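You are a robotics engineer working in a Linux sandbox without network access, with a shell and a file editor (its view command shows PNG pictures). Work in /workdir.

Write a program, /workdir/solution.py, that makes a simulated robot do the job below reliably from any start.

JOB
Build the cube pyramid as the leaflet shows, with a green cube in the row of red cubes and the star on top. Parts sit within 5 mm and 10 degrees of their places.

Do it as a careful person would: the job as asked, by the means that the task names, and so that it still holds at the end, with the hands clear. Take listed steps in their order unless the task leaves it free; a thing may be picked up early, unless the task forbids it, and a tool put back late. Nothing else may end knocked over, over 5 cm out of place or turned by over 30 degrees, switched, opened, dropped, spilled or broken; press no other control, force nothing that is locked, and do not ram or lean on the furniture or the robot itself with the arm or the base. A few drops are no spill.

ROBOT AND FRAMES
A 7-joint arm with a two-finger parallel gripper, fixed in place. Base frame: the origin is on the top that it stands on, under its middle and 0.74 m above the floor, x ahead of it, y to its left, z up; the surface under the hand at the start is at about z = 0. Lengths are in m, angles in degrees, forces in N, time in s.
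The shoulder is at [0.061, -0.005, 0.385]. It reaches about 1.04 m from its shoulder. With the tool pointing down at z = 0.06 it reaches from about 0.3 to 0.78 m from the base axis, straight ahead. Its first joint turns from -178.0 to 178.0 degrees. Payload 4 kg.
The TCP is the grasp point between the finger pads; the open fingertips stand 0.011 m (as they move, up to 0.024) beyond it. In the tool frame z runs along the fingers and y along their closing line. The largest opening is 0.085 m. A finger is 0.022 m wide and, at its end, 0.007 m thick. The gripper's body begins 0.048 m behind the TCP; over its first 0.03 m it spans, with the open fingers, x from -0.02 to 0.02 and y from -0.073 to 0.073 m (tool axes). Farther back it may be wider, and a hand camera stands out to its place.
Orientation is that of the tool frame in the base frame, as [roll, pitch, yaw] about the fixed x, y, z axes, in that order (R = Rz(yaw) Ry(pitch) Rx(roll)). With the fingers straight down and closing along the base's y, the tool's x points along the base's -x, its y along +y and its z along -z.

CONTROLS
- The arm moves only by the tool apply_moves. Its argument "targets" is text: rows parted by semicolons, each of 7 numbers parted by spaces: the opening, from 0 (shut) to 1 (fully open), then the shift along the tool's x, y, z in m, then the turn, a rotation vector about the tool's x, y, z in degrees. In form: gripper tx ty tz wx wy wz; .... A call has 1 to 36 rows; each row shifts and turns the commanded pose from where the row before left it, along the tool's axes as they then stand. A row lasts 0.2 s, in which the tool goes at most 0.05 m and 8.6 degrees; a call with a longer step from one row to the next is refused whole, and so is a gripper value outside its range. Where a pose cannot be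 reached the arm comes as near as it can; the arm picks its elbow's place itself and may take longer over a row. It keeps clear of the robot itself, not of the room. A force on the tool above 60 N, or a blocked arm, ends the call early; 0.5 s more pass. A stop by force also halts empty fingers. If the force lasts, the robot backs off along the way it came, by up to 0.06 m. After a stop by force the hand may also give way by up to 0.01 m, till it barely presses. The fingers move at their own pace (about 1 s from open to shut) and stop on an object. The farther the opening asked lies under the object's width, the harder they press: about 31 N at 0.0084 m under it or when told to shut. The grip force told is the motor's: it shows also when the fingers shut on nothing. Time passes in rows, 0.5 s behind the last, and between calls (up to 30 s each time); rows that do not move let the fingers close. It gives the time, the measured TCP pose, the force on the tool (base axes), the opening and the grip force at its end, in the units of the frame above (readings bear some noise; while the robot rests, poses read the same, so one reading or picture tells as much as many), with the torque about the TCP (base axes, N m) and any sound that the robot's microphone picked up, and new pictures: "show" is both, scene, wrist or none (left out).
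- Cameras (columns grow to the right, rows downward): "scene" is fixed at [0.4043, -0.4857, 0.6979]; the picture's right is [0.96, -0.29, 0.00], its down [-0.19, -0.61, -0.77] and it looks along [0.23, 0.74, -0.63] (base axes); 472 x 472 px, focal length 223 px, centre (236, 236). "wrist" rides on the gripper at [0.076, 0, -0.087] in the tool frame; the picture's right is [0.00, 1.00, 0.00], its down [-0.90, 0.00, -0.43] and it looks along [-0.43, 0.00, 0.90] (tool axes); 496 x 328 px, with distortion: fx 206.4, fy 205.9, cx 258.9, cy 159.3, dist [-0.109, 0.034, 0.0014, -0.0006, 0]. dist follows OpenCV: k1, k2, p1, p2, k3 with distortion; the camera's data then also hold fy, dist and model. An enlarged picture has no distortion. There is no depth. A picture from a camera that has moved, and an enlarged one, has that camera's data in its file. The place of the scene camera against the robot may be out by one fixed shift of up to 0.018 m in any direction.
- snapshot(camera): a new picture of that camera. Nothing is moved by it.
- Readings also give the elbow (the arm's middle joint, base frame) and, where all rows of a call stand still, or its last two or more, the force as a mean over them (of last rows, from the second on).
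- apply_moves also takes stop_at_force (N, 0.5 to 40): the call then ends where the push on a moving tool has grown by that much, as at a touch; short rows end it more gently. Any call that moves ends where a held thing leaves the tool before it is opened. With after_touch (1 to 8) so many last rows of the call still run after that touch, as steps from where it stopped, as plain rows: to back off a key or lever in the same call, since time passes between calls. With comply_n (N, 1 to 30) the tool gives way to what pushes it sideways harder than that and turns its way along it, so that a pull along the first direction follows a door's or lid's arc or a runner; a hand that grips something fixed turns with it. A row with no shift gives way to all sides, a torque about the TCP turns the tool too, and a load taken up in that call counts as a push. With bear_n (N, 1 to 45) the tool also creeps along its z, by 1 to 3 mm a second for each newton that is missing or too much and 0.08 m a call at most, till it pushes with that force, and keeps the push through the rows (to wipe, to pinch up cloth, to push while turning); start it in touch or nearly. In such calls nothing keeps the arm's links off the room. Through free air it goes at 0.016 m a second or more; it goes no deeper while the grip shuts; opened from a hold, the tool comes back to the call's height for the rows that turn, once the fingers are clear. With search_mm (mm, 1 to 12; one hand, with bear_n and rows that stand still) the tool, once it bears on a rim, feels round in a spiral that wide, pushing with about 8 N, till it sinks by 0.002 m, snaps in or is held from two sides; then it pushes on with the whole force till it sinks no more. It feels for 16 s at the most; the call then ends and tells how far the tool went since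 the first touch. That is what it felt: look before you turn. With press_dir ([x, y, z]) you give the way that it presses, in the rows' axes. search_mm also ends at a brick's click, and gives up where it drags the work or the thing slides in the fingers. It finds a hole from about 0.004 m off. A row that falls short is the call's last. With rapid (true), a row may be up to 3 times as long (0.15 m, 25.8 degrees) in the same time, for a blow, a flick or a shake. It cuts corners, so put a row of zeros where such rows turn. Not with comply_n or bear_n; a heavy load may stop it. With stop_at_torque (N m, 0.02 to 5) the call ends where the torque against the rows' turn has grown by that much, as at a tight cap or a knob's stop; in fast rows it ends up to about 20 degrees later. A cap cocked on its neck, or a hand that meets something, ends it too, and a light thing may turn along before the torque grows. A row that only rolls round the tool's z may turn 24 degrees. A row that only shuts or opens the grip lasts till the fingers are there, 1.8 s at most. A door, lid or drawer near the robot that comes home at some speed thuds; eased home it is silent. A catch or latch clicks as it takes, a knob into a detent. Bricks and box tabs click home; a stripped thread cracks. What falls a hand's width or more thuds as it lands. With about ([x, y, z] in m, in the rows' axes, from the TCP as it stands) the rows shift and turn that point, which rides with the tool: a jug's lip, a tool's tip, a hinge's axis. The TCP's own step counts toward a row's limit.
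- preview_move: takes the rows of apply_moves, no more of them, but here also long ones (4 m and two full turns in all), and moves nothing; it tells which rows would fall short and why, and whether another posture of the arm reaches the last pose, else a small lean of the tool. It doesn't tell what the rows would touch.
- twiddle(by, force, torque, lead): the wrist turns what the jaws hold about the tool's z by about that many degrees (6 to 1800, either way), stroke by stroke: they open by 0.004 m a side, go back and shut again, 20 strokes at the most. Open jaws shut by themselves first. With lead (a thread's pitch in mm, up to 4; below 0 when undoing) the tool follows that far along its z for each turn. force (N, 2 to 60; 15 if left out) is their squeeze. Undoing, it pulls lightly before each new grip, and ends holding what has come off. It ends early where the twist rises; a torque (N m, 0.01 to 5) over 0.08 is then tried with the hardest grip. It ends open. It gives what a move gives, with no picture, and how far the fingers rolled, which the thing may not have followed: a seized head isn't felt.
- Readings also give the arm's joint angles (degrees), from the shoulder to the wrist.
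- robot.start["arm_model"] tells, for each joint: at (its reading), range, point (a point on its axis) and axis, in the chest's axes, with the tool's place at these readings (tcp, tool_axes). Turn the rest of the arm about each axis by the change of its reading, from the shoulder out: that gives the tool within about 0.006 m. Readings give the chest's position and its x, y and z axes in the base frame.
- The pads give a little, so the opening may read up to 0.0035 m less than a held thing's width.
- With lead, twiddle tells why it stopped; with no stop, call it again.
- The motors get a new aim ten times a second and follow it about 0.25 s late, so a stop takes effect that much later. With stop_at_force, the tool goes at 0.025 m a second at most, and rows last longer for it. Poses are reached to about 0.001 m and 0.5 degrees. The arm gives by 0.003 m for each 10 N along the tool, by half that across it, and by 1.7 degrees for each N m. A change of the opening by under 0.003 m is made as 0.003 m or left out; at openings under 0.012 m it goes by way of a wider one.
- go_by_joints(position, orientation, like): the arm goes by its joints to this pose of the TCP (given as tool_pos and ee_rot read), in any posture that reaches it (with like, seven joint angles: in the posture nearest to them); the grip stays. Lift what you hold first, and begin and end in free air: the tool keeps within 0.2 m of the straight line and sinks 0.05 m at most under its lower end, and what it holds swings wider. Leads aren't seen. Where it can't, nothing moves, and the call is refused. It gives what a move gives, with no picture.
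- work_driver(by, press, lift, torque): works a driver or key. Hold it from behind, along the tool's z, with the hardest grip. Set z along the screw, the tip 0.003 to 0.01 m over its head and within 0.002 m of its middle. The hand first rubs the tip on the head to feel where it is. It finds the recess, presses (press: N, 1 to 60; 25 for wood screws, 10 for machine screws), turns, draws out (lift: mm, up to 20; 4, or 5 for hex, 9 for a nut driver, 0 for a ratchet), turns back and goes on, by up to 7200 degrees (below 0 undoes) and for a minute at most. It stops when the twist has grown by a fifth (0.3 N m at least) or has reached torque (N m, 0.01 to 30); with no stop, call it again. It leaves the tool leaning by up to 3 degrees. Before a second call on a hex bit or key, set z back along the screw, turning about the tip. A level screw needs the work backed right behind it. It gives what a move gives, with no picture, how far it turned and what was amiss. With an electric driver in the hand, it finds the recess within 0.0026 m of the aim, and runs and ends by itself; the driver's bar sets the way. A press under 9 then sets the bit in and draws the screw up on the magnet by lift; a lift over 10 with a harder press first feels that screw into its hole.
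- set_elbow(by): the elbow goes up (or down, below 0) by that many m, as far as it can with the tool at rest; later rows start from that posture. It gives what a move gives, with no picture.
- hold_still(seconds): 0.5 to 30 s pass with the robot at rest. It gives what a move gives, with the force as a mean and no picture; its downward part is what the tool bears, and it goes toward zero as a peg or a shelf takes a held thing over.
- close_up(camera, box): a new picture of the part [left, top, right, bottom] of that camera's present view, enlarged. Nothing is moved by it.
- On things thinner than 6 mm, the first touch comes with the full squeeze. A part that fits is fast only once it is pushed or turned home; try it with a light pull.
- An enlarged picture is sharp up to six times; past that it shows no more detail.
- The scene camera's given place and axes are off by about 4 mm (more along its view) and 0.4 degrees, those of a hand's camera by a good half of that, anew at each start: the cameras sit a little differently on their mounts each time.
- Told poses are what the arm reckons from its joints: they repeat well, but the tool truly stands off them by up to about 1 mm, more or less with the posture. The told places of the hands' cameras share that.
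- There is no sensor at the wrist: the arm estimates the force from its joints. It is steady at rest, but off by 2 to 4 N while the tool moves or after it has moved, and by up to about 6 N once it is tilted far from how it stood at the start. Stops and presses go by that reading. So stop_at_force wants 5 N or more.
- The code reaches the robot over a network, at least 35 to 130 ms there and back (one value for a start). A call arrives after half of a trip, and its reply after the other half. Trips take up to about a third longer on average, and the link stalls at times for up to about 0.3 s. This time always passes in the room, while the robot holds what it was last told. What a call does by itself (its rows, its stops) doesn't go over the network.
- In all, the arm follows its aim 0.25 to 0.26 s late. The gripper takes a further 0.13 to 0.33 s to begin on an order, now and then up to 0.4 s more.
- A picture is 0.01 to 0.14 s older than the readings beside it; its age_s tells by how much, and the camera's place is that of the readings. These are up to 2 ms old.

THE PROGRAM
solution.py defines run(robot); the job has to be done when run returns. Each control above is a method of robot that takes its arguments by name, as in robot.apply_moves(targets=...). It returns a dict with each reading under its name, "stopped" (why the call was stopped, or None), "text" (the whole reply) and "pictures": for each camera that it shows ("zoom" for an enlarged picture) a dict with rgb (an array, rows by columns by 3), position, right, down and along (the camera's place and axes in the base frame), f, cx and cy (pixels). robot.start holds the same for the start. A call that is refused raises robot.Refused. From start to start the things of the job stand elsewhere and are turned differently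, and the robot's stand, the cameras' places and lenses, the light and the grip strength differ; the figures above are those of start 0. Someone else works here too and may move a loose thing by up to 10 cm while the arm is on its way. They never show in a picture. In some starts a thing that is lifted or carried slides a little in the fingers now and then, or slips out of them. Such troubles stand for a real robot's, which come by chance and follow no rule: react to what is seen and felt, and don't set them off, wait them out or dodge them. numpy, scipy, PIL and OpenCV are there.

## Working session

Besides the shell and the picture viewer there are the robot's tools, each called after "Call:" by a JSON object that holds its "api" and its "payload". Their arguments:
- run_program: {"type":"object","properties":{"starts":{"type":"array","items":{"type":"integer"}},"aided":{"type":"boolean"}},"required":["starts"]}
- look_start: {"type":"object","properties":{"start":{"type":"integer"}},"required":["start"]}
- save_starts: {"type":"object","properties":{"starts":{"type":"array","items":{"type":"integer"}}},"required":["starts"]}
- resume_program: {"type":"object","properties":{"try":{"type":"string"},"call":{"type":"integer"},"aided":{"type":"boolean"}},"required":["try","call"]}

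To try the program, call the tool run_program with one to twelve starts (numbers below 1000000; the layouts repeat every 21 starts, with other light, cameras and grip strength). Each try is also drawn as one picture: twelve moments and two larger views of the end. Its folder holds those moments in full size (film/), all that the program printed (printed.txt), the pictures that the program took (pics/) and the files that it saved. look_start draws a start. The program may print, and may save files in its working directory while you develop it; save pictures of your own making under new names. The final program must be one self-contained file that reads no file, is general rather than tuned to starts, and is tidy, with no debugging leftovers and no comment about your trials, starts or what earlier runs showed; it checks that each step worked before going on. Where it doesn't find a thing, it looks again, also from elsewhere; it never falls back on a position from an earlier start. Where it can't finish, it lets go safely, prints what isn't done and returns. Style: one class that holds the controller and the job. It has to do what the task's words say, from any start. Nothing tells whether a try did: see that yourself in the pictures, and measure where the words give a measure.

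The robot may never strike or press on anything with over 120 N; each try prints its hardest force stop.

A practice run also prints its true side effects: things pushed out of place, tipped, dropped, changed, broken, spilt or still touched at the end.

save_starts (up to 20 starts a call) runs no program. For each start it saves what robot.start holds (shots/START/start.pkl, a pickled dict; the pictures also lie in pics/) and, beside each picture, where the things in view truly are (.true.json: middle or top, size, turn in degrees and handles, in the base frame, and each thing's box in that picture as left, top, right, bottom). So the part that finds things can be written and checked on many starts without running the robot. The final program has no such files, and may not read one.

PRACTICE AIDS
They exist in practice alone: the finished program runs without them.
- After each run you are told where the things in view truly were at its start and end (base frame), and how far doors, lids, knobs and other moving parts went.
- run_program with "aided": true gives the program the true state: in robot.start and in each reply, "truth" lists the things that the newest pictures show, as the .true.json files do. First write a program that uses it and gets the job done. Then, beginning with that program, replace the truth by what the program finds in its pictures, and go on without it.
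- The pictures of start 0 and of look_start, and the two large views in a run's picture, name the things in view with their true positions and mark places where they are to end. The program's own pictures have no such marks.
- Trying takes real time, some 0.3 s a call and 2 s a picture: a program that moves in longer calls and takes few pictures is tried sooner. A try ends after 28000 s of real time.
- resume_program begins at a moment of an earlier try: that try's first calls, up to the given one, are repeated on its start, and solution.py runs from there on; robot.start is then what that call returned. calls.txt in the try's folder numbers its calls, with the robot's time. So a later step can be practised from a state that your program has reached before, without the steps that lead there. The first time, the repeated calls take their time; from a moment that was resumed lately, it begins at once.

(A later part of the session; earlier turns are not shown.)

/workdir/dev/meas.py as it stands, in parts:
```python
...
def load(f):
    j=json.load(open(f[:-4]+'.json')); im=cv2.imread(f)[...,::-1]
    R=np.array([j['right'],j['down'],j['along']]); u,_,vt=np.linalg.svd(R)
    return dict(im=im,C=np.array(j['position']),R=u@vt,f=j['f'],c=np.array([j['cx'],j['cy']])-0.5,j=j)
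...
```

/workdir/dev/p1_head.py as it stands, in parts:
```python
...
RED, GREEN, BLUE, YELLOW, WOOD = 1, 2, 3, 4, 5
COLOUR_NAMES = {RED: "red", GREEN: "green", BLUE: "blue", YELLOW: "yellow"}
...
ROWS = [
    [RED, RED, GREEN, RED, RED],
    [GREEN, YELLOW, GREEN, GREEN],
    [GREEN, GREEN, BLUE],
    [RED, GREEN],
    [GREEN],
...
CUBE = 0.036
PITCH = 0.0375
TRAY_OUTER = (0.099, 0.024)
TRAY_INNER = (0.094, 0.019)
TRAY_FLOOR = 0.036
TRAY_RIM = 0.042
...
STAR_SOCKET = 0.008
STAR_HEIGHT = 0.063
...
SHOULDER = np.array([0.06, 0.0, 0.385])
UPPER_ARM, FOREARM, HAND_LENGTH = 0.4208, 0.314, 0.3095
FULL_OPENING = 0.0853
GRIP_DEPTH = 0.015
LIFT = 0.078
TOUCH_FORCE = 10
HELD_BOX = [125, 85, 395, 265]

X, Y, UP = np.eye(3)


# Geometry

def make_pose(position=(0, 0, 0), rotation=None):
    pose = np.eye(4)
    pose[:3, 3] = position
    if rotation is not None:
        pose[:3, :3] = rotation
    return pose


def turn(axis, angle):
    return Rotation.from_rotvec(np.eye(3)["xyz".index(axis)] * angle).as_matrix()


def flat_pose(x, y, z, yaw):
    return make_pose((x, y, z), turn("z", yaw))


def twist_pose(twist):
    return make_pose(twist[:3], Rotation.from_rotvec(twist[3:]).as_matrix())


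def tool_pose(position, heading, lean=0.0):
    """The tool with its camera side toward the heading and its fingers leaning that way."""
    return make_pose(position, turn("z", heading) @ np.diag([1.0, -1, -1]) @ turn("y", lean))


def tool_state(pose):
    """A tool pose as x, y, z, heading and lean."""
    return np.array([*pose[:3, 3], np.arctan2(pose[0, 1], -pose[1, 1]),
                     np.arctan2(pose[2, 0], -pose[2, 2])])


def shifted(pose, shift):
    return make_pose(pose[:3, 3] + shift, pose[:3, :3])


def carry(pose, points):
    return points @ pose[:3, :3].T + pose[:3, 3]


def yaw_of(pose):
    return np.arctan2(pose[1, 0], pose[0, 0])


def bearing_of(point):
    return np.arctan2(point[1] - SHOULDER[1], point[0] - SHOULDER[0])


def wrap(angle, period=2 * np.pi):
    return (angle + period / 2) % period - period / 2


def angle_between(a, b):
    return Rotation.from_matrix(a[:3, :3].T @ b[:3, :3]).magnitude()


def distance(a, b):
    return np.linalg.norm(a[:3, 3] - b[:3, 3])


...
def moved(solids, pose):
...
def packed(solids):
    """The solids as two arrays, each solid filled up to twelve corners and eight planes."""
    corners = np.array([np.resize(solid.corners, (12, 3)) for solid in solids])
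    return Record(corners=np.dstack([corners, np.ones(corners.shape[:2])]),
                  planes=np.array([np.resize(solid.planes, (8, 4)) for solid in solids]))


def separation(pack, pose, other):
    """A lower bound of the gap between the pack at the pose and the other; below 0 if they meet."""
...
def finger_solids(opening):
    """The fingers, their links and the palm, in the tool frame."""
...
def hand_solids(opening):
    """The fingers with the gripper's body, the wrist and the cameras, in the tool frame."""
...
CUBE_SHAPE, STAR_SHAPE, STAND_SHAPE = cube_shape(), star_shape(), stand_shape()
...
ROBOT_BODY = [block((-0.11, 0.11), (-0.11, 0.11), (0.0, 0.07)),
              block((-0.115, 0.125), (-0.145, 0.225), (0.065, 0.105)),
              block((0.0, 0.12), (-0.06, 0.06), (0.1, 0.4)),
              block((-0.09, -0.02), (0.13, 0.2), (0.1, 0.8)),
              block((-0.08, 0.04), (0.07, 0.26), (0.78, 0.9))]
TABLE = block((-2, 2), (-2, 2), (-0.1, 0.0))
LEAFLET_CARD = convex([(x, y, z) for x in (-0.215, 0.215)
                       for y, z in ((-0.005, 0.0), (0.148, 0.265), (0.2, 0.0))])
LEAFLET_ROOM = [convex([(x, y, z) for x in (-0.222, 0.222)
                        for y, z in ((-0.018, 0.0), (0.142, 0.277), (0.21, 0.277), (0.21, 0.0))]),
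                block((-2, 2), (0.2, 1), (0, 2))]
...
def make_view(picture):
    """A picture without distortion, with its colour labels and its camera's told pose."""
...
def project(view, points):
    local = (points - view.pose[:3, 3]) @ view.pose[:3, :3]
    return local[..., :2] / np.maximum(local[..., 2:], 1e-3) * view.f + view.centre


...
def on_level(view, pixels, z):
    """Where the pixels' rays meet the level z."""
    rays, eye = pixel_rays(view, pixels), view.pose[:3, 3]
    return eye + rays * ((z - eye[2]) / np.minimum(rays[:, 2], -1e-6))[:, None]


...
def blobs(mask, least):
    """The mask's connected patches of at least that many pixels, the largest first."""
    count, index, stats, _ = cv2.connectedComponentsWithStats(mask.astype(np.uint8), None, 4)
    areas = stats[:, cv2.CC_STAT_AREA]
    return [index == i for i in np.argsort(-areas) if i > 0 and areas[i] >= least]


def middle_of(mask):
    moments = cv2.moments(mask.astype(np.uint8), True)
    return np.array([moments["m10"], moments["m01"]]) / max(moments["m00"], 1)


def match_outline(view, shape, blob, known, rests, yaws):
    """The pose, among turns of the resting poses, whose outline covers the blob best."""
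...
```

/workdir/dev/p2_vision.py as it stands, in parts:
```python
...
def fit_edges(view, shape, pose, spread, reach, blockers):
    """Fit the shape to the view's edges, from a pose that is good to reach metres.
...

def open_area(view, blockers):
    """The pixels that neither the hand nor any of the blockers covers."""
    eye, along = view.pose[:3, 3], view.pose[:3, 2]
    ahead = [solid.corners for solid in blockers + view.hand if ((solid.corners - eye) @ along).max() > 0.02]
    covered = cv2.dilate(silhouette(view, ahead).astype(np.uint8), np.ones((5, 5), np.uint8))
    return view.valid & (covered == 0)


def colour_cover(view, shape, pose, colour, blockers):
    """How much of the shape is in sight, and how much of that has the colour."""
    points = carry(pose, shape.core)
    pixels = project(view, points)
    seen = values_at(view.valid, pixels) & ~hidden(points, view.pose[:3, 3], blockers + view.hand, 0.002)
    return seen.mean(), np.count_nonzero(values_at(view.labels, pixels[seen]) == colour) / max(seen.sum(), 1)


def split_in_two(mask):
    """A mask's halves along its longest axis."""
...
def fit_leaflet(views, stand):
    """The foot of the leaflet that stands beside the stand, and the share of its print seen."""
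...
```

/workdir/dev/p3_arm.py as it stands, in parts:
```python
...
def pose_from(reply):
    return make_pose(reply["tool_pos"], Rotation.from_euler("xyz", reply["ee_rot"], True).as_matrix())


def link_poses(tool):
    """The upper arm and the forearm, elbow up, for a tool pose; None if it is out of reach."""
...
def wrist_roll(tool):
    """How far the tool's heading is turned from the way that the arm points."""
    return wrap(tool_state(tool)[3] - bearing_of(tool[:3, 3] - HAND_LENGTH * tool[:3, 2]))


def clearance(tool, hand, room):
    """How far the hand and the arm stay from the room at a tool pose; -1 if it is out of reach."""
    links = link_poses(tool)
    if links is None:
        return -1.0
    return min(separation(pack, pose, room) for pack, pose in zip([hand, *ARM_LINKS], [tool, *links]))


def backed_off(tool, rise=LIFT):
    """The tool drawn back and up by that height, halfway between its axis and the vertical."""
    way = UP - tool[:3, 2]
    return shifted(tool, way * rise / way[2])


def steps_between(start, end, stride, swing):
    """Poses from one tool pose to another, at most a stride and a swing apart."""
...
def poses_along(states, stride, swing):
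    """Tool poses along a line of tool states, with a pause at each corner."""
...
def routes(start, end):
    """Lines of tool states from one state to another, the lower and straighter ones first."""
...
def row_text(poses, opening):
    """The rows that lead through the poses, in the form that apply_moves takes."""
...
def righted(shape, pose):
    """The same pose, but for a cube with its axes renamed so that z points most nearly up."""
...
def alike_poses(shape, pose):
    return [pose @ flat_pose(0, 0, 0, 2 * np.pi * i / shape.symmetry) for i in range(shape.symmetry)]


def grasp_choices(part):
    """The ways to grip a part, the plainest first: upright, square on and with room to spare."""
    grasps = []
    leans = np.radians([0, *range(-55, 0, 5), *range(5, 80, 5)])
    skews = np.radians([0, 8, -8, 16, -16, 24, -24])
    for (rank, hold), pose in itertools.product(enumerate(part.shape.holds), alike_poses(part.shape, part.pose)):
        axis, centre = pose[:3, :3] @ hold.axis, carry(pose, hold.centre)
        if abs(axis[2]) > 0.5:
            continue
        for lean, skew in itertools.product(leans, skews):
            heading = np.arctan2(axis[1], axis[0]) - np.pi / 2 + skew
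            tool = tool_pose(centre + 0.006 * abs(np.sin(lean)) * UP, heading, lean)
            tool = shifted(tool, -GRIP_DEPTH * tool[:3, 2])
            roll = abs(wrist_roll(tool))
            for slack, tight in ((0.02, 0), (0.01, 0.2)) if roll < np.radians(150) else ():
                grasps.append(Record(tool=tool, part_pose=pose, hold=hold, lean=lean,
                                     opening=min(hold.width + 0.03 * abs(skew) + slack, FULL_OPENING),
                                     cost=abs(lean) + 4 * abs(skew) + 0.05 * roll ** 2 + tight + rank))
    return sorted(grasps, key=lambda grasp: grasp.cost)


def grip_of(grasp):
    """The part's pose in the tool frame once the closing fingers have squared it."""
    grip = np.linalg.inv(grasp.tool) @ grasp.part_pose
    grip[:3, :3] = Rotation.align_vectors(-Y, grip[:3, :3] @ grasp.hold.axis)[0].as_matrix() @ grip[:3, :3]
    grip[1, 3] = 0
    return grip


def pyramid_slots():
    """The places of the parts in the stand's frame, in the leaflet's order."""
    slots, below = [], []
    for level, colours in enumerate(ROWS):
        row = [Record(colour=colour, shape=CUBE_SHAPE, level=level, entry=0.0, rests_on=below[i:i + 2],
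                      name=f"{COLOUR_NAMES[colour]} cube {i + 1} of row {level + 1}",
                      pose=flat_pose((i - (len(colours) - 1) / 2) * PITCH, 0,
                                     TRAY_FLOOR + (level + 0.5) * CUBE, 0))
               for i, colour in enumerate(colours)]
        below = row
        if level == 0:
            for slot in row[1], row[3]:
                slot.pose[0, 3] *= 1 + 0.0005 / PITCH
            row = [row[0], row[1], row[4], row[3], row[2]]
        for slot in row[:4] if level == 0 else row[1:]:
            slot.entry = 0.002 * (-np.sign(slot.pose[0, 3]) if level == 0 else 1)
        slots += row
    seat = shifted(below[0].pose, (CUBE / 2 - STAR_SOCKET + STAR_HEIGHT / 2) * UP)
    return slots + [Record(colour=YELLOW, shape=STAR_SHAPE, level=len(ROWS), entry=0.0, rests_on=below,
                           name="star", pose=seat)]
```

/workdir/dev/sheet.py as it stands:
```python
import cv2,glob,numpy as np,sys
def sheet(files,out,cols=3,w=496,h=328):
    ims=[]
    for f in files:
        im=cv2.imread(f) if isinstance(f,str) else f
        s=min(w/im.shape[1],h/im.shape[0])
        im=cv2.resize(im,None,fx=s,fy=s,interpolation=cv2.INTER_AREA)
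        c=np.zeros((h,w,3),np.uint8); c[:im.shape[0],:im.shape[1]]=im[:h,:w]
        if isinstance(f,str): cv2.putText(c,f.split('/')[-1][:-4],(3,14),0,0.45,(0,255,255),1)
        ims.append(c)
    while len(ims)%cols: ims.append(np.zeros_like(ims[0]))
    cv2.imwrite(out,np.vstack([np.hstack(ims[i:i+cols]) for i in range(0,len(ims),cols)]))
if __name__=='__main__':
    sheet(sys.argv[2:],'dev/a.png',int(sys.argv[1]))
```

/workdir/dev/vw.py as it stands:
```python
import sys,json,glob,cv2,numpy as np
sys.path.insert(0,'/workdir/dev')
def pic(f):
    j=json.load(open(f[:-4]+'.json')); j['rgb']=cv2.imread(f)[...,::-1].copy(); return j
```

```bash
cd /workdir/dev; python3 - <<'E'
s=open('p3_arm.py').read()
a=s.index('def grasp_choices'); b=s.index('def grip_of')
s=s[:a]+'''def grasp_choices(part, plain):
    """The ways to grip a part, the upright, square and roomy ones first; or only plain ones."""
    leans = np.radians(range(-20, 21, 5) if plain else range(-55, 80, 5))
    skews = np.radians([0] if plain else range(-24, 25, 8))
    choices = []
    for rank, hold in enumerate(part.shape.holds[:1] if plain else part.shape.holds):
        for pose in alike_poses(part.shape, part.pose):
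            axis = pose[:3, :3] @ hold.axis
            heading = np.arctan2(axis[1], axis[0]) - np.pi / 2
            cost = rank + 0.05 * wrap(heading - bearing_of(pose[:3, 3])) ** 2
            if abs(axis[2]) < 0.5:
                choices += [(cost + abs(lean) + 4 * abs(skew) + tight, pose, hold, heading, lean, skew, slack)
                            for lean in leans for skew in skews for slack, tight in ((0.02, 0), (0.01, 0.2))]
    for _, pose, hold, heading, lean, skew, slack in sorted(choices, key=lambda choice: choice[0]):
        tool = tool_pose(carry(pose, hold.centre) + 0.006 * abs(np.sin(lean)) * UP, heading + skew, lean)
        tool = shifted(tool, -GRIP_DEPTH * tool[:3, 2])
        if abs(wrist_roll(tool)) < MOST_ROLL and link_poses(tool):
            yield Record(tool=tool, part_pose=pose, hold=hold,
                         opening=min(hold.width + 0.03 * abs(skew) + slack, FULL_OPENING))


'''+s[b:]
a=s.index('def pyramid_slots')
s=s[:a]+'''def pyramid_slots():
    """The places of the parts in the stand's frame, in the leaflet's order.

    The lip is how deep a part has to go into a close fit: the tray, or the star's own socket.
    """
    slots, below = [], []
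    for level, colours in enumerate(ROWS):
        height = TRAY_FLOOR + (level + 0.5) * CUBE
        below = [Record(name=f"{COLOUR_NAMES[colour]} cube {i + 1} of row {level + 1}", colour=colour,
                        shape=CUBE_SHAPE, rests_on=below[i:i + 2], part=None,
                        lip=0.0 if level else TRAY_RIM - TRAY_FLOOR,
                        pose=flat_pose((i - (len(colours) - 1) / 2) * PITCH, 0, height, 0))
                 for i, colour in enumerate(colours)]
        slots += below if level else [below[i] for i in (0, 1, 4, 3, 2)]
    seat = shifted(below[0].pose, (CUBE / 2 - STAR_SOCKET + STAR_HEIGHT / 2) * UP)
    return slots + [Record(name="star", colour=YELLOW, shape=STAR_SHAPE, rests_on=below, part=None,
                           lip=STAR_SOCKET, pose=seat)]


def suits(part, slot):
    return part.colour == slot.colour and part.shape is slot.shape


def solids_of(parts):
    return [solid for part in parts for solid in moved(part.shape.solids, part.pose)]


def without(parts, *left_out):
    return [part for part in parts if all(part is not other for other in left_out)]
'''
open('p3_arm.py','w').write(s)

s=open('p1_head.py').read()
s=s.replace('''FULL_OPENING = 0.0853
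''','''MOST_ROLL = np.radians(140)
FULL_OPENING = 0.0853
''')
s=s.replace('''HELD_BOX = [125, 85, 395, 265]
''','''HELD_BOX = [125, 85, 395, 265]
AHEAD_BOX = [109, 20, 409, 220]

# How far a fit may shift a pose along and turn it about its own axes.
FLAT = np.array([0.004, 0.004, 1e-6, 1e-6, 1e-6, 0.1])
FREE = np.array([0.004, 0.004, 0.004, 0.15, 0.15, 0.15])
MOUNT_ERROR = np.array([0.0025, 0.0025, 0.004, 0.004, 0.004, 0.004])
''')
s=s.replace('''def turn(axis, angle):
    return Rotation.from_rotvec(np.eye(3)["xyz".index(axis)] * angle).as_matrix()
''','''def turn(axis, angle):
    return cv2.Rodrigues(np.eye(3)["xyz".index(axis)] * float(angle))[0]
''')
s=s.replace('''    return make_pose(twist[:3], Rotation.from_rotvec(twist[3:]).as_matrix())''','''    return make_pose(twist[:3], cv2.Rodrigues(twist[3:])[0])''')
open('p1_head.py','w').write(s)

s=open('p2_vision.py').read()
s=s.replace('''def open_area(''','''def best_fit(view, shape, poses, spread, reach, blockers):
    """The best of the fits from several poses, or the first one that leaves no doubt."""
    fits = []
    for pose in poses:
        fits.append(fit_edges(view, shape, pose, spread, reach, blockers))
        if fits[-1].share > 0.85:
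            break
    return max(fits, key=lambda fit: fit.share)


def open_area(''')
s+='''

def spot_stand(view):
    """How well the most stand-like wooden patch within reach matches, and the stand's pose."""
    known = open_area(view, []) & ~np.isin(view.labels, list(COLOUR_NAMES))
    matches = [(0.0, None)]
    for blob in blobs((view.labels == WOOD) & known, 60)[:8]:
        if 0.2 < np.linalg.norm((on_level(view, middle_of(blob), 0.03)[0] - SHOULDER)[:2]) < 0.8:
            matches.append(match_outline(view, STAND_SHAPE, blob, known, [np.eye(4)],
                                         np.radians(np.arange(0, 180, 3))))
    return max(matches, key=lambda match: match[0])


def fit_stand(view, stand, blockers):
    """Fit the tray's rim, whose two edges lie so close together that it takes several tries."""
    starts = [stand @ flat_pose(x, y, 0, 0) for y in (0, 0.003, -0.003, 0.006, -0.006) for x in (0, 0.004, -0.004)]
    return best_fit(view, STAND_SHAPE, starts, (0.003, 0.003, 0.002, 0.002, 0.002, 0.03), 0.003, blockers)


def adjust_mount(sightings, stand):
    """The camera's error on its mount and the stand's pose that explain all the sightings."""
    def misses(values):
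        result = [values[:6]]
        for view, fit in sightings:
            view.pose = view.told @ twist_pose(values[:6] * MOUNT_ERROR)
            pixels = project(view, carry(stand @ twist_pose(values[6:] * FLAT), fit.points))
            result.append(((pixels - fit.places) * fit.normals).sum(1) * distance(view.pose, stand)
                          / view.f / 0.00015 / np.sqrt(fit.count))
        return np.concatenate(result + [0.01 * values[6:]])

    values = least_squares(misses, np.zeros(12), diff_step=1e-4).x
    return twist_pose(values[:6] * MOUNT_ERROR), stand @ twist_pose(values[6:] * FLAT)
'''
open('p2_vision.py','w').write(s)
E
cat > p4_job.py <<'E'


class PyramidBuilder:
    """The controller and the job. A step that fails raises RuntimeError and is planned anew."""

    def __init__(self, robot):
        self.robot = robot
        self.slots = pyramid_slots()
        self.mount = np.eye(4)
        self.stand = None
        self.leaflet = None
        self.spots = []
        self.parts = []
        self.held = None
        self.opening = FULL_OPENING
        self.read(robot.start)
        self.aim = self.tool

    # Moving

    def read(self, reply):
        self.tool = pose_from(reply)
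        self.width = reply["gripper_width"]
        self.joints = np.radians(reply["joint angles"])

    def follow(self, poses, **options):
        """Move through closely spaced poses; tells whether nothing stopped the arm."""
        for first in range(0, len(poses), 36):
            batch = poses[first:first + 36]
            reply = self.robot.apply_moves(targets=row_text([self.aim, *batch], self.opening), **options)
            self.read(reply)
            self.aim = self.tool if reply["stopped"] else batch[-1]
            if self.held and self.width < self.held.hold.width - 0.006:
                self.held = None
                raise RuntimeError("the part slipped out of the fingers")
            if reply["stopped"]:
                return False
        return True

    def move(self, goal):
        if not self.follow(steps_between(self.aim, goal, 0.025, np.radians(6))):
            raise RuntimeError("the arm was stopped on its way")

    def feel_toward(self, goal):
        """Move slowly, and no farther than to a touch; tells whether the way was free."""
        start, line = self.aim[:3, 3], goal[:3, 3] - self.aim[:3, 3]
        if self.follow(steps_between(self.aim, goal, 0.005, np.radians(2)), stop_at_force=TOUCH_FORCE):
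            return True
        self.aim = make_pose(start + line * ((self.tool[:3, 3] - start) @ line) / (line @ line), goal[:3, :3])
        return False

    def settle(self, goal, tolerance):
        """Creep up on the goal until the measured pose is within the tolerance sideways."""
        for attempt in range(10):
            miss = goal[:3, 3] - self.tool[:3, 3]
            if np.linalg.norm(miss[:2]) < tolerance * (1 + attempt / 8) and abs(miss[2]) < 0.001:
                return
            self.move(make_pose(self.aim[:3, 3] + (0.7 if attempt else 1) * miss, goal[:3, :3]))

    def set_opening(self, opening):
        self.opening = opening
        self.follow([self.aim])

    def can_follow(self, poses):
        """Whether the robot's own preview finds the poses in reach."""
        poses = poses[::-1][::len(poses) // 36 + 1][::-1]
        return "would fall short" not in self.robot.preview_move(
            targets=row_text([self.aim, *poses], self.opening))

    def travel(self, goal):
        """Go through free air to the goal by the lowest route that is clear."""
        if abs(self.joints[2]) > np.radians(25):
            self.read(self.robot.set_elbow(by=0.3))
        if distance(self.aim, self.tool) > 0.003 or angle_between(self.aim, self.tool) > np.radians(1):
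            self.aim = self.tool
        start, end = tool_state(self.aim), tool_state(goal)
        roll = self.joints[6] + wrap(wrist_roll(self.aim) - self.joints[6])
        end[3] = start[3] + wrap(end[3] - wrist_roll(goal)) - wrap(start[3] - roll) + wrist_roll(goal) - roll
        hand, room = self.hand(), self.room(self.parts)
        ends = [(pose, clearance(pose, hand, room) - 0.003) for pose in (self.aim, goal)]
        for route in routes(start, end):
            if all(clearance(pose, hand, room) > min(0.015, *(gap + 0.2 * distance(pose, at) for at, gap in ends))
                   for pose in poses_along(route, 0.02, np.radians(5))):
                poses = poses_along(route, 0.04, np.radians(8)) + [goal]
                if self.can_follow(poses):
                    if not self.follow(poses):
                        raise RuntimeError("the arm was stopped on its way")
                    return
        raise RuntimeError("there is no clear route")

    def hand(self):
        if self.held:
            return packed(hand_solids(self.width) + moved(self.held.shape.solids, self.held.grip))
        return packed(hand_solids(self.width) + finger_solids(self.opening))

    def room(self, parts):
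        """What the arm has to keep clear of, with the given parts."""
        solids = [TABLE, *ROBOT_BODY] + solids_of(parts)
        if self.leaflet is not None:
            solids += moved(LEAFLET_ROOM, self.leaflet) + moved(STAND_SHAPE.solids, self.stand)
        return packed(solids)

    # Seeing

    def look(self, box=None):
        """A view from the wrist camera, enlarged if a box is given."""
        if box is None:
            view = make_view(self.robot.snapshot(camera="wrist")["pictures"]["wrist"])
        else:
            view = make_view(self.robot.close_up(camera="wrist", box=box)["pictures"]["zoom"])
        view.pose = view.told @ self.mount
        view.hand = moved(finger_solids(self.width), self.tool)
        if self.held:
            self.measure_grip(view)
            view.hand += moved(self.held.shape.solids, self.tool @ self.held.grip)
        return view

    def measure_grip(self, view):
        """Find the held part in the view; it can slide between the pads and turn about them."""
        part, axis = self.held, np.abs(self.held.hold.axis)
        spread = np.r_[0.003 - 0.0023 * axis, 0.012 + 0.09 * axis]
        slides = sorted(itertools.product((0, 1, -1, 2, -2), (0, -1, 1, -2, -3, -4), (0, 1, -1, 2, -2)),
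                        key=lambda slide: np.abs(slide).sum())
        pose = self.tool @ part.grip
        starts = (shifted(pose, 0.004 * (x * self.tool[:3, 0] + z * UP))
                  @ twist_pose(np.r_[0, 0, 0, 0.2 * angle * axis]) for x, z, angle in slides)
        fit = best_fit(view, part.shape, starts, spread, 0.003, solids_of(self.parts))
        if fit.share > 0.5:
            part.grip = np.linalg.inv(self.tool) @ fit.pose

    def scenery(self):
        return ROBOT_BODY + moved([LEAFLET_CARD], self.leaflet) + moved(STAND_SHAPE.solids, self.stand)

    def observe(self, view):
        """Bring the list of parts up to date with what the view shows."""
        for part in sorted(self.parts, key=lambda part: distance(part.pose, view.pose)):
            self.track(view, part)
        clear = open_area(view, moved([LEAFLET_CARD], self.leaflet))
        least = 0.15 * (CUBE * view.f / view.pose[2, 3]) ** 2
        for colour in COLOUR_NAMES:
            known = clear & open_area(view, solids_of([part for part in self.parts if part.colour == colour]))
            for blob in blobs((view.labels == colour) & known, least)[:12]:
                self.discover(view, blob, colour, known & (blob | (view.labels == 0)), 2)
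        self.match_slots()

    def fit_part(self, view, shape, pose, reach, blockers):
        """Fit a part as standing level, unless a tilted or raised pose fits clearly better."""
        fits = [fit_edges(view, shape, pose, FREE, reach, blockers)]
        fits[0].pose = righted(shape, fits[0].pose)
        levels = [shape.height / 2] + [slot.pose[2, 3] for slot in self.slots if slot.shape is shape]
        level = min(levels, key=lambda z: abs(z - pose[2, 3]))
        if abs(level - pose[2, 3]) < 0.008 and pose[2, 2] > 0.9:
            flat = flat_pose(pose[0, 3], pose[1, 3], level, yaw_of(pose))
            fits.append(fit_edges(view, shape, flat, FLAT, reach, blockers))
        return fits[0] if fits[0].share > fits[-1].share + 0.2 else fits[-1]

    def track(self, view, part):
        """Refine a part's pose if the view is a good one, and forget the part if it has gone."""
        span = distance(view.pose, part.pose)
        if span > max(0.28, 0.9 * part.span):
            return
        blockers = self.scenery() + solids_of(without(self.parts, part))
        sight, cover = colour_cover(view, part.shape, part.pose, part.colour, blockers)
        if sight < 0.35:
            return
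        fit = self.fit_part(view, part.shape, part.pose, 0.001 + 0.008 * part.span, blockers)
        if fit.share > 0.65 and colour_cover(view, part.shape, fit.pose, part.colour, blockers)[1] > 0.5:
            if fit.count > 20:
                part.pose, part.span = fit.pose, span
        elif cover < 0.3 or (sight > 0.8 and fit.share < 0.45):
            self.parts = without(self.parts, part)

    def discover(self, view, blob, colour, known, splits):
        """Add the part that a patch of colour shows, on the table or on the stand."""
        middle = middle_of(blob)
        levels = [0.0] + [level for level in TRAY_FLOOR + CUBE * np.arange(len(ROWS) + 1)
                          if self.over_tray(on_level(view, middle, level + CUBE / 2)[0])
                          and level < max([TRAY_FLOOR] + [part.pose[2, 3] for part in self.parts]) + CUBE * 0.6]
        matches = []
        for shape in (CUBE_SHAPE, STAR_SHAPE) if colour == YELLOW else (CUBE_SHAPE,):
            for level, (index, rest) in itertools.product(levels, enumerate(shape.rests)):
                yaws = np.arange(0, 2 * np.pi / (1 if index else shape.symmetry), np.radians(10))
                share, pose = match_outline(view, shape, blob, known, [shifted(rest, level * UP)], yaws)
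                matches.append((share - 0.05 * (level > 0) - 0.05 * (index > 0), shape, pose))
        share, shape, pose = max(matches, key=lambda match: match[0])
        if share > 0.62 and self.within_reach(pose):
            blockers = self.scenery() + solids_of(self.parts)
            span = distance(view.pose, pose)
            fit = self.fit_part(view, shape, pose, 0.002 + 0.006 * span, blockers)
            sight, cover = colour_cover(view, shape, fit.pose, colour, blockers)
            apart = all(distance(fit.pose, part.pose) > 0.8 * CUBE for part in self.parts)
            if apart and sight > 0.4 and cover > 0.6 and (fit.share > 0.55 or share > 0.8):
                self.parts.append(Record(colour=colour, shape=shape, pose=fit.pose, span=span))
                return
        size = (CUBE * view.f / np.linalg.norm(on_level(view, middle, CUBE / 2)[0] - view.pose[:3, 3])) ** 2
        if splits and 1.5 * size < blob.sum() < 8 * size:
            for half in split_in_two(blob):
                self.discover(view, half, colour, known & (half | ~blob), splits - 1)

    def in_stand(self, point):
        return carry(np.linalg.inv(self.stand), point)

    def over_tray(self, point):
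        return (np.abs(self.in_stand(point)[:2]) < np.add(TRAY_OUTER, 0.008)).all()

    def within_reach(self, pose):
        return (np.linalg.norm((pose[:3, 3] - SHOULDER)[:2]) < 1.02
                and carry(np.linalg.inv(self.leaflet), pose[:3, 3])[1] < 0.2)

    def match_slots(self):
        """Note which part sits in each slot, well within the tolerance and on a sound base."""
        for slot in self.slots:
            seat = self.stand @ slot.pose
            slot.part = next((part for part in self.parts
                              if suits(part, slot) and all(below.part for below in slot.rests_on)
                              and distance(part.pose, seat) < 0.0036
                              and any(angle_between(pose, seat) < np.radians(6)
                                      for pose in alike_poses(CUBE_SHAPE, part.pose))), None)

    def loose_parts(self):
        return without(self.parts, *(slot.part for slot in self.slots))

    def missing(self):
        """How many of the job's parts are nowhere to be seen."""
        parts = self.parts + ([self.held] if self.held else [])
        return sum(sum(suits(part, slot) for part in parts) <= sum(suits(other, slot) for other in self.slots[:i])
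                   for i, slot in enumerate(self.slots))

    # Getting to know the room

    def find_stand(self):
        """The stand's rough pose, from the fixed camera or from turning the hand's camera."""
        views = [make_view(self.robot.snapshot(camera="scene")["pictures"]["scene"]), self.look()]
        bearing = bearing_of(self.aim[:3, 3])
        self.move(shifted(self.aim, max(0.0, 0.33 - self.aim[2, 3]) * UP))
        for roll in np.radians([120, 40, -40, -120, 0]):
            share, stand = max(map(spot_stand, views), key=lambda match: match[0])
            if share > 0.7:
                return stand
            self.travel(tool_pose((*(SHOULDER + 0.36 * turn("z", 0.7 * bearing) @ X)[:2], 0.36), bearing + roll))
            views = [self.look()]
        raise RuntimeError("the stand is not to be seen")

    def survey(self):
        """Find the stand, its front, the leaflet and the parts, and calibrate the camera."""
        stand = self.find_stand()
        bearing = bearing_of(stand[:3, 3])
        rolls = np.radians([105, 0, -105]) * np.sign(self.joints[6] or 1)
        views = []
        for roll in rolls:
            self.travel(tool_pose(stand[:3, 3] + 0.42 * UP, bearing + roll, 0.15))
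            views.append(self.look())
        share, stand = max(map(spot_stand, views), key=lambda match: match[0])
        if share < 0.7:
            raise RuntimeError("the stand is not where it seemed to be")
        leaflet, share = fit_leaflet(views, stand)
        if share < 0.5:
            raise RuntimeError("the leaflet is not to be seen")
        if carry(np.linalg.inv(stand), leaflet[:3, 3])[1] < 0:
            stand = stand @ flat_pose(0, 0, 0, np.pi)
        self.stand, self.leaflet = stand, leaflet
        close_views = []
        for roll, lean in zip(rolls[::-1], (0.3, -0.1, 0.3)):
            tool = tool_pose(carry(stand, TRAY_RIM * UP), bearing + roll, lean)
            self.travel(tool @ make_pose((-0.02, 0, -0.13)))
            close_views.append(self.look(AHEAD_BOX))
        self.calibrate(close_views + views)
        for view in views:
            self.observe(view)
        self.search()
        self.choose_spots()

    def calibrate(self, views):
        for _ in range(2):
            sightings = [(view, fit_stand(view, self.stand, [])) for view in views]
            sightings = [(view, fit) for view, fit in sightings if fit.share > 0.55]
            if len(sightings) < 2:
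                raise RuntimeError("the stand's rim is not clearly seen")
            self.mount, self.stand = adjust_mount(sightings, self.stand)
            for view in views:
                view.pose = view.told @ self.mount

    def search(self):
        """Look over the table from one place after another until all parts are known."""
        places = [self.in_stand(self.aim[:3, 3])[:2], (0, -0.05), (0.2, -0.05), (-0.2, -0.05), (0, -0.2),
                  (0.35, 0), (-0.35, 0)]
        for (along, across), roll in itertools.product(places, np.radians([70, -70])):
            if not self.missing():
                return
            point = carry(self.stand, np.array([along, min(across, 0.08), 0.36])) - SHOULDER
            point[:2] *= np.clip(np.linalg.norm(point[:2]), 0.36, 0.62) / np.linalg.norm(point[:2])
            tool = tool_pose(SHOULDER + point, bearing_of(SHOULDER + point) + roll, 0.2)
            if clearance(tool, self.hand(), self.room(self.parts)) > 0.02:
                self.travel(tool)
                self.observe(self.look())

    def choose_spots(self):
        """Places in easy reach, amid where the parts lie, to set a part down for a new grip."""
        patch = ConvexHull([pose[:2, 3] for pose in [self.stand, self.leaflet] + [part.pose for part in self.parts]])
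        grid = carry(self.stand, np.array([(x, y, 0) for x in np.arange(-0.45, 0.46, 0.025)
                                           for y in np.arange(-0.3, 0.11, 0.025)]))
        self.spots = [spot for spot in grid
                      if (patch.equations @ np.r_[spot[:2], 1]).max() < 0.03
                      and 0.34 < np.linalg.norm((spot - SHOULDER)[:2]) < 0.65 and bearing_of(spot) < 1.3
                      and (np.abs(self.in_stand(spot)[:2]) > (0.19, 0.12)).any()]

    # Planning

    def has_room(self, tool, opening, room):
        """Whether the open hand can go in to the tool pose and out again."""
        hand = packed(hand_solids(opening))
        return all(clearance(backed_off(tool, rise), hand, room) > 0.002 + 0.05 * rise
                   for rise in np.linspace(0, LIFT, 5))

    def seat_for(self, slot, grip, hold):
        """The slot's pose, turned so that the hand has room to set a part with that grip there."""
        seats = [seat for seat in alike_poses(slot.shape, self.stand @ slot.pose)
                 if abs(seat[:3, :3] @ hold.axis @ self.stand[:3, 1]) > 0.9]
        tools = [(seat @ np.linalg.inv(grip), seat) for seat in seats]
        room = self.room(without(self.parts, *(part for part in self.parts if part is self.fetching)))
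        for tool, seat in sorted(tools, key=lambda pair: abs(wrist_roll(pair[0]))):
            if (abs(wrist_roll(tool)) < MOST_ROLL and tool[2, 2] < -0.9
                    and self.has_room(tool, hold.width + RELEASE, room)):
                return seat
        return None

    def spot_for(self, shape, grip, hold, near):
        """An upright pose on the table, away from other parts, for a part with that grip."""
        others = without(self.parts, self.fetching)
        room = self.room(others)

        def cost(spot):
            gap = min([0.11] + [np.linalg.norm((part.pose[:3, 3] - spot)[:2]) for part in others])
            return np.linalg.norm(spot - near) - 20 * gap

        for spot, roll in itertools.product(sorted(self.spots, key=cost)[:30], np.radians([0, 45, -45, 90, -90])):
            pose = flat_pose(spot[0], spot[1], shape.height / 2, 0)
            heading = tool_state(pose @ np.linalg.inv(grip))[3]
            pose = pose @ flat_pose(0, 0, 0, bearing_of(spot) + roll - heading)
            if (self.has_room(pose @ np.linalg.inv(grip), hold.width + RELEASE, room)
                    and not self.is_awkward(Record(shape=shape, pose=pose))):
                return pose
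        return None

    def is_awkward(self, part):
        """Whether the part would be hard to grip plainly once the pyramid stands."""
        room = self.room([Record(shape=slot.shape, pose=self.stand @ slot.pose) for slot in self.slots[:-1]])
        return part.pose[2, 2] < 0.9 or not any(
            self.has_room(grasp.tool, grasp.opening, room) for grasp in grasp_choices(part, True))

    def plan_grasp(self, part, slot):
        """A grasp with which the part can go into the slot or, without a slot, onto the table."""
        self.fetching = part
        room = self.room(without(self.parts, part))
        table = packed([TABLE])
        for grasp in grasp_choices(part, slot is not None):
            if not self.has_room(grasp.tool, grasp.opening, room):
                continue
            grasp.grip = grip_of(grasp)
            if slot:
                usable = self.seat_for(slot, grasp.grip, grasp.hold) is not None
            else:
                upright = part.shape.rests[0] @ np.linalg.inv(grasp.grip)
                usable = upright[2, 2] < -0.2 and separation(packed(hand_solids(grasp.opening)), upright, table) > 0.002
            if usable:
                return grasp
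        return None

    def choose(self, slot):
        """The part to pick next, and the slot if it can go there directly.

        Parts that lie amiss on the stand come first, then those that are hard to grip.
        """
        loose = sorted(self.loose_parts(), key=lambda part: distance(part.pose, self.stand))
        amiss = [part for part in loose if part.pose[2, 3] > TRAY_FLOOR and self.over_tray(part.pose[:3, 3])]
        awkward = sorted(amiss, key=lambda part: -part.pose[2, 3])[:1] or list(filter(self.is_awkward, loose))
        wanted = [part for part in loose if suits(part, slot)]
        if not wanted:
            raise RuntimeError(f"no part is found for the {slot.name}")
        in_the_way = sorted(loose, key=lambda part: distance(part.pose, (awkward or wanted)[0].pose))
        for parts in awkward, wanted, in_the_way:
            for goal, part in itertools.product((slot, None), parts):
                if (goal is None or suits(part, slot)) and self.plan_grasp(part, goal):
                    return part, goal
        raise RuntimeError("no part can be gripped")

    # Handling

    def pick(self, part, slot):
        """Go to the part, look at it again and lift it; nothing is gripped if it has gone."""
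        for attempt in range(4):
            grasp = self.plan_grasp(part, slot)
            if grasp is None:
                raise RuntimeError("there is no room to grip the part")
            standoff = backed_off(grasp.tool)
            self.opening = grasp.opening
            if attempt and distance(standoff, self.aim) < 0.012 and angle_between(standoff, self.aim) < 0.2:
                break
            self.travel(standoff)
            self.observe(self.look())
            if not any(part is other for other in self.loose_parts()):
                return
        else:
            raise RuntimeError("the part does not stay in place")
        self.move(standoff)
        if abs(self.width - self.opening) > 0.004:
            self.set_opening(grasp.opening)
        if self.feel_toward(grasp.tool) or distance(self.tool, grasp.tool) < 0.003:
            self.set_opening(0.0)
            if abs(self.width - grasp.hold.width) < 0.0035:
                part.grip, part.hold = grasp.grip, grasp.hold
                self.held, self.parts = part, without(self.parts, part)
            else:
                self.set_opening(grasp.opening)
        self.move(standoff)
        if not self.held:
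            self.observe(self.look())
            raise RuntimeError("the grip failed")

    def let_go(self):
        """Open the fingers, draw back and see where the part stands."""
        part, self.held = self.held, None
        part.pose, part.span = righted(part.shape, self.tool @ part.grip), 0.25
        self.parts.append(part)
        self.set_opening(min(part.hold.width + RELEASE, FULL_OPENING))
        self.move(backed_off(self.aim))
        self.observe(self.look())

    def set_down(self):
        """Stand the held part on a free spot of the table."""
        part = self.held
        spot = self.spot_for(part.shape, part.grip, part.hold, self.aim[:3, 3])
        if spot is None:
            raise RuntimeError("there is no free spot on the table")
        self.travel(backed_off(spot @ np.linalg.inv(part.grip)))
        self.observe(self.look())
        if any(distance(other.pose, spot) < 0.055 for other in self.parts):
            raise RuntimeError("the spot on the table is taken")
        self.look(HELD_BOX)
        goal = spot @ np.linalg.inv(part.grip)
        self.move(backed_off(goal))
        if not self.feel_toward(shifted(goal, -0.0007 * UP)) and self.tool[2, 3] > goal[2, 3] + 0.005:
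            self.move(backed_off(goal))
            raise RuntimeError("the part met something above the table")
        self.let_go()

    def sighted_seat(self, view, slot, seat):
        """The seat as the view shows it: by the tray's rim, or for the star by the top cube."""
        if slot.shape is STAR_SHAPE:
            top = slot.rests_on[0].part
            fit = fit_edges(view, top.shape, top.pose, FLAT / 4, 0.0015, solids_of(without(self.parts, top)))
            pose = fit.pose if fit.share > 0.6 else top.pose
            return flat_pose(*pose[:2, 3], seat[2, 3], yaw_of(seat) + wrap(yaw_of(pose) - yaw_of(seat), np.pi / 2))
        if slot.lip:
            fit = fit_edges(view, STAND_SHAPE, self.stand, (0.001, 0.001, 0.0005, 1e-6, 1e-6, 0.003), 0.0015,
                            solids_of(self.parts))
            if fit.share > 0.6:
                return fit.pose @ np.linalg.inv(self.stand) @ seat
        return seat

    def spaced(self, slot, seat, gap):
        """The seat, shifted along the row to keep that gap from its neighbours and the tray's ends."""
        here = self.in_stand(seat[:3, 3])
        low, high = -1.0, 1.0
        if slot.lip and slot.shape is CUBE_SHAPE:
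            low, high = np.array([-1, 1]) * (TRAY_INNER[0] - CUBE / 2) - slot.pose[0, 3]
        for part in self.parts:
            along, across, up = self.in_stand(part.pose[:3, 3]) - here
            if abs(up) < CUBE / 3 and abs(across) < CUBE / 2:
                low, high = (max(low, along + CUBE), high) if along < 0 else (low, min(high, along - CUBE))
        if high - low < -0.002 or low > 0.004 or high < -0.004:
            raise RuntimeError(f"the place of the {slot.name} is not free")
        shift = np.clip(0, low + gap, high - gap) if high - low > 2 * gap else (low + high) / 2
        return shifted(seat, shift * self.stand[:3, 0])

    def place(self, slot, seat):
        """Bring the held part in from the side, line it up over its seat and lower it."""
        def tool_at(pose, rise):
            return shifted(pose, rise * UP) @ np.linalg.inv(self.held.grip)

        hover = 0.015 + (CUBE if slot.shape is CUBE_SHAPE else slot.lip)
        if distance(self.aim, tool_at(seat, hover)) > 0.015:
            side = np.sign(self.in_stand(self.aim[:3, 3])[1]) * self.stand[:3, 1]
            self.travel(tool_at(shifted(seat, 0.06 * side), hover))
            self.observe(self.look(HELD_BOX))
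            if self.seat_for(slot, self.held.grip, self.held.hold) is None:
                return
        self.move(tool_at(self.spaced(slot, seat, 0.003), hover))
        view = self.look(HELD_BOX)
        self.observe(view)
        seat = self.sighted_seat(view, slot, seat)
        entry = self.spaced(slot, seat, 0.003)
        self.settle(tool_at(entry, hover), 0.0007)
        if slot.lip and self.lower(tool_at(entry, slot.lip + 0.002), hover):
            seat = self.sighted_seat(self.look(HELD_BOX), slot, seat)
            entry = self.spaced(slot, seat, 0.003)
            self.settle(tool_at(entry, slot.lip + 0.002), 0.0004 if slot.shape is CUBE_SHAPE else 0.00025)
        self.lower(tool_at(entry, 0.002), hover)
        seat = self.spaced(slot, seat, 0.001)
        if slot.shape is CUBE_SHAPE:
            self.settle(tool_at(seat, 0.002), 0.0006)
        self.lower(tool_at(seat, -0.0005), hover)
        self.let_go()

    def lower(self, goal, retreat):
        """Go straight down to the goal's height; after a jam on the way, rise and give up the step."""
        drop = (goal[2, 3] - self.tool[2, 3]) * UP
        self.feel_toward(shifted(self.aim, drop))
        if self.tool[2, 3] > goal[2, 3] + 0.0028:
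            self.move(shifted(self.aim, (goal[2, 3] + retreat - self.aim[2, 3]) * UP))
            raise RuntimeError("the part jammed above its seat")
        return True

    # The job

    def step(self, slot):
        """One step toward filling the slot."""
        if not self.held:
            self.pick(*self.choose(slot))
            return
        self.fetching = None
        seat = self.seat_for(slot, self.held.grip, self.held.hold) if suits(self.held, slot) else None
        amiss = any(part.pose[2, 3] > TRAY_FLOOR and self.over_tray(part.pose[:3, 3]) for part in self.loose_parts())
        if seat is None or amiss:
            self.set_down()
        else:
            self.place(slot, seat)

    def run(self):
        self.fetching = None
        self.survey()
        setbacks = 0
        for _ in range(150):
            slot = next((slot for slot in self.slots if not slot.part), None)
            if slot is None:
                break
            try:
                self.step(slot)
            except RuntimeError as trouble:
                print(f"Setback: {trouble}.")
                setbacks += 1
                if setbacks > 8:
                    break
                if clearance(self.aim, self.hand(), self.room(self.parts)) < 0.005 or self.aim[2, 3] < 0.09:
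                    self.move(backed_off(self.aim))
                if not self.held:
                    self.opening = 0.06
                    self.search()
        print([slot.name for slot in self.slots if not slot.part])


def run(robot):
    PyramidBuilder(robot).run()
E
sed -i 's/^LIFT = 0.078/RELEASE = 0.014\nLIFT = 0.078/' p1_head.py
cat > build.sh <<'E'
#!/bin/sh
cd /workdir/dev
cat p1_head.py p2_vision.py p3_arm.py p4_job.py > sol.py
if [ "$1" = final ]; then cp sol.py ../solution.py; else cat sol.py tail.py $1 > ../solution.py; fi
E
chmod +x build.sh; touch tail.py; ./build.sh; python3 -c "import sol"
cat > t8.py <<'E'
from vw import *
from sol import *
import time,sys
from sheet import sheet
def draw(view,b,path=None):
    im=np.clip(view.image*190,0,255).astype(np.uint8)[...,::-1].copy()
    for p in b.parts:
        for q in project(view,carry(p.pose,p.shape.points)): 
            if np.abs(q).max()<2000: cv2.circle(im,(int(round(q[0])),int(round(q[1]))),0,(255,0,255),-1)
    for q in project(view,carry(b.stand,STAND_SHAPE.points)): cv2.circle(im,(int(round(q[0])),int(round(q[1]))),0,(255,0,0),-1)
    return im
class R: pass
CAM=make_pose((0.076,0,-0.087),np.array([[0,1,0],[-0.9026,0,-0.4305],[-0.4305,0,0.9026]]).T)
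if __name__=='__main__':
  ims=[]
  for s in (1,2,8,10,11,13,17,19):
    r=R(); r.start=dict(tool_pos=[0,0,0],ee_rot=[0,0,0],gripper_width=.085); r.start['joint angles']=[0]*7
    b=PyramidBuilder(r)
    V=[make_view(pic(f)) for f in sorted(glob.glob(f'runs/007_start{s}/pics/*wrist.png'))][-3:]
    for v in V: v.hand=moved(finger_solids(.085),v.told@np.linalg.inv(CAM))
    t=time.time()
    sh,stand=max(map(spot_stand,V),key=lambda m:m[0])
    t1=time.time()
    leaf,ls=fit_leaflet(V,stand)
    if carry(np.linalg.inv(stand), leaf[:3, 3])[1] < 0: stand = stand @ flat_pose(0, 0, 0, np.pi)
    b.stand,b.leaflet=stand,leaf
    t2=time.time()
    b.calibrate(V)
    t3=time.time()
    print(s,'stand',round(sh,2),b.stand[:2,3].round(4),np.degrees(yaw_of(b.stand)).round(1),'leaf',round(ls,2),b.in_stand(leaf[:3,3])[:2].round(3),np.degrees(wrap(yaw_of(leaf)-yaw_of(b.stand))).round(1),'mount',(b.mount[:3,3]*1e3).round(1),[round(fit_stand(v,b.stand,[]).share,2) for v in V])
    n=[]
    for v in V: b.observe(v); n.append(len(b.parts))
    T=json.load(open(f'shots/{s}/pics/000_scene.true.json'))['things']
    err=[]
    for p in b.parts:
        q=min(T,key=lambda q:np.linalg.norm(q['centre']-p.pose[:3,3]))
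        err.append((round(np.linalg.norm(q['centre']-p.pose[:3,3])*1e3),round(np.degrees(wrap(yaw_of(p.pose)-np.radians(q['yaw']),2*np.pi/p.shape.symmetry))))+(('*',) if (q['name']=='cube')!=(p.shape is CUBE_SHAPE) else ()))
    print('   ',n,'missing',b.missing(),err,np.round([t1-t,t2-t1,t3-t2,time.time()-t3],1))
    ims+=[draw(v,b) for v in V]
  sheet(ims[:9],'a.png',3,544,360)
E
python3 t8.py
```

```text
1 stand 0.86 [0.4577 0.2505] -0.1 leaf 0.99 [-0.009  0.22 ] 0.5 mount [-4.7 -0.1  4.1] [np.float64(0.89), np.float64(0.92), np.float64(0.89)]
    [16, 16, 16] missing 0 [(4, 4), (11, 4), (2, 0), (2, 0), (2, -9), (1, 0), (0, 1), (4, -2), (2, 0), (2, 2), (1, 0), (2, -1), (3, 1), (3, 5), (2, 1), (2, -2)] [0.5 0.6 0.4 0.9]
2 stand 0.87 [ 0.397  -0.1149] -45.0 leaf 1.0 [0.026 0.202] -1.1 mount [ 3.4 -0.9 -4.5] [np.float64(0.92), np.float64(0.91), np.float64(0.92)]
    [16, 16, 16] missing 0 [(3, 2), (2, 1), (2, 1), (2, 0), (2, 2), (2, 0), (1, 0), (1, 0), (2, 1), (1, 1), (2, -4), (2, -2), (1, -6), (1, 0), (1, -1), (2, -2)] [0.5 0.5 0.4 0.9]
8 stand 0.9 [0.4673 0.2533] 45.3 leaf 1.0 [-0.046  0.231] 1.0 mount [0.6 0.4 2. ] [np.float64(0.92), np.float64(0.95), np.float64(0.89)]
    [16, 16, 16] missing 0 [(0, 1), (1, 2), (1, 2), (1, 1), (2, -2), (2, -2), (1, -1), (1, -2), (1, 1), (2, 1), (2, 3), (1, 0), (1, -1), (1, 0), (1, 1), (1, 0)] [0.6 0.6 0.2 1. ]
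10 stand 0.85 [0.254  0.4654] 44.8 leaf 1.0 [-0.057  0.228] -1.7 mount [ 0.7  1.2 -0.9] [np.float64(0.87), np.float64(0.87), np.float64(0.89)]
    [16, 16, 16] missing 0 [(1, 1), (3, 4), (2, -5), (0, -3), (1, -3), (1, 4), (0, -3), (3, -2), (2, 1), (2, 0), (1, 3), (2, 0), (2, -4), (2, -6), (2, -1), (1, 0)] [0.4 0.6 0.2 1. ]
11 stand 0.86 [0.5236 0.1709] -135.0 leaf 1.0 [0.002 0.23 ] 1.8 mount [-0.8  0.   3. ] [np.float64(0.89), np.float64(0.84), np.float64(0.92)]
    [15, 16, 16] missing 0 [(2, 2), (1, 1), (1, 1), (1, -2), (2, 1), (1, 1), (2, 1), (1, 0), (1, 2), (1, 1), (2, 1), (0, -2), (1, -10), (0, 2), (2, 0), (1, -3)] [0.7 0.5 0.8 1. ]
13 stand 0.88 [0.4529 0.3126] -135.1 leaf 1.0 [-0.026  0.23 ] 0.7 mount [1.3 1.  5.3] [np.float64(0.89), np.float64(0.86), np.float64(0.88)]
    [15, 15, 16] missing 0 [(1, 1), (2, -1), (2, -1), (2, -4), (0, 7), (1, -2), (1, -1), (3, 2), (1, 6), (2, 0), (1, 0), (1, 0), (1, -2), (2, 1), (1, -1), (2, 0)] [1.  0.6 0.3 1.1]
17 stand 0.87 [0.4659 0.2529] 45.1 leaf 1.0 [0.057 0.209] 3.7 mount [-0.5  0.8 -1.7] [np.float64(0.92), np.float64(0.93), np.float64(0.93)]
    [15, 16, 16] missing 0 [(1, -1), (2, 0), (2, -2), (2, 0), (1, 0), (1, 0), (2, -1), (1, 0), (1, 1), (1, 0), (1, 1), (1, 2), (1, -2), (1, 0), (1, 0), (1, 0)] [0.7 0.6 0.3 1.1]
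19 stand 0.89 [ 0.1994 -0.4104] -90.1 leaf 1.0 [0.013 0.208] -1.7 mount [-0.6 -3.4  3.4] [np.float64(0.91), np.float64(0.9), np.float64(0.88)]
    [14, 16, 16] missing 0 [(1, -1), (1, -1), (1, 1), (1, 1), (2, 0), (1, 1), (1, 0), (0, 2), (1, 0), (1, -3), (1, -1), (1, 1), (1, 0), (2, 0), (1, 0), (1, 1)] [0.9 0.7 0.4 1.1]
```

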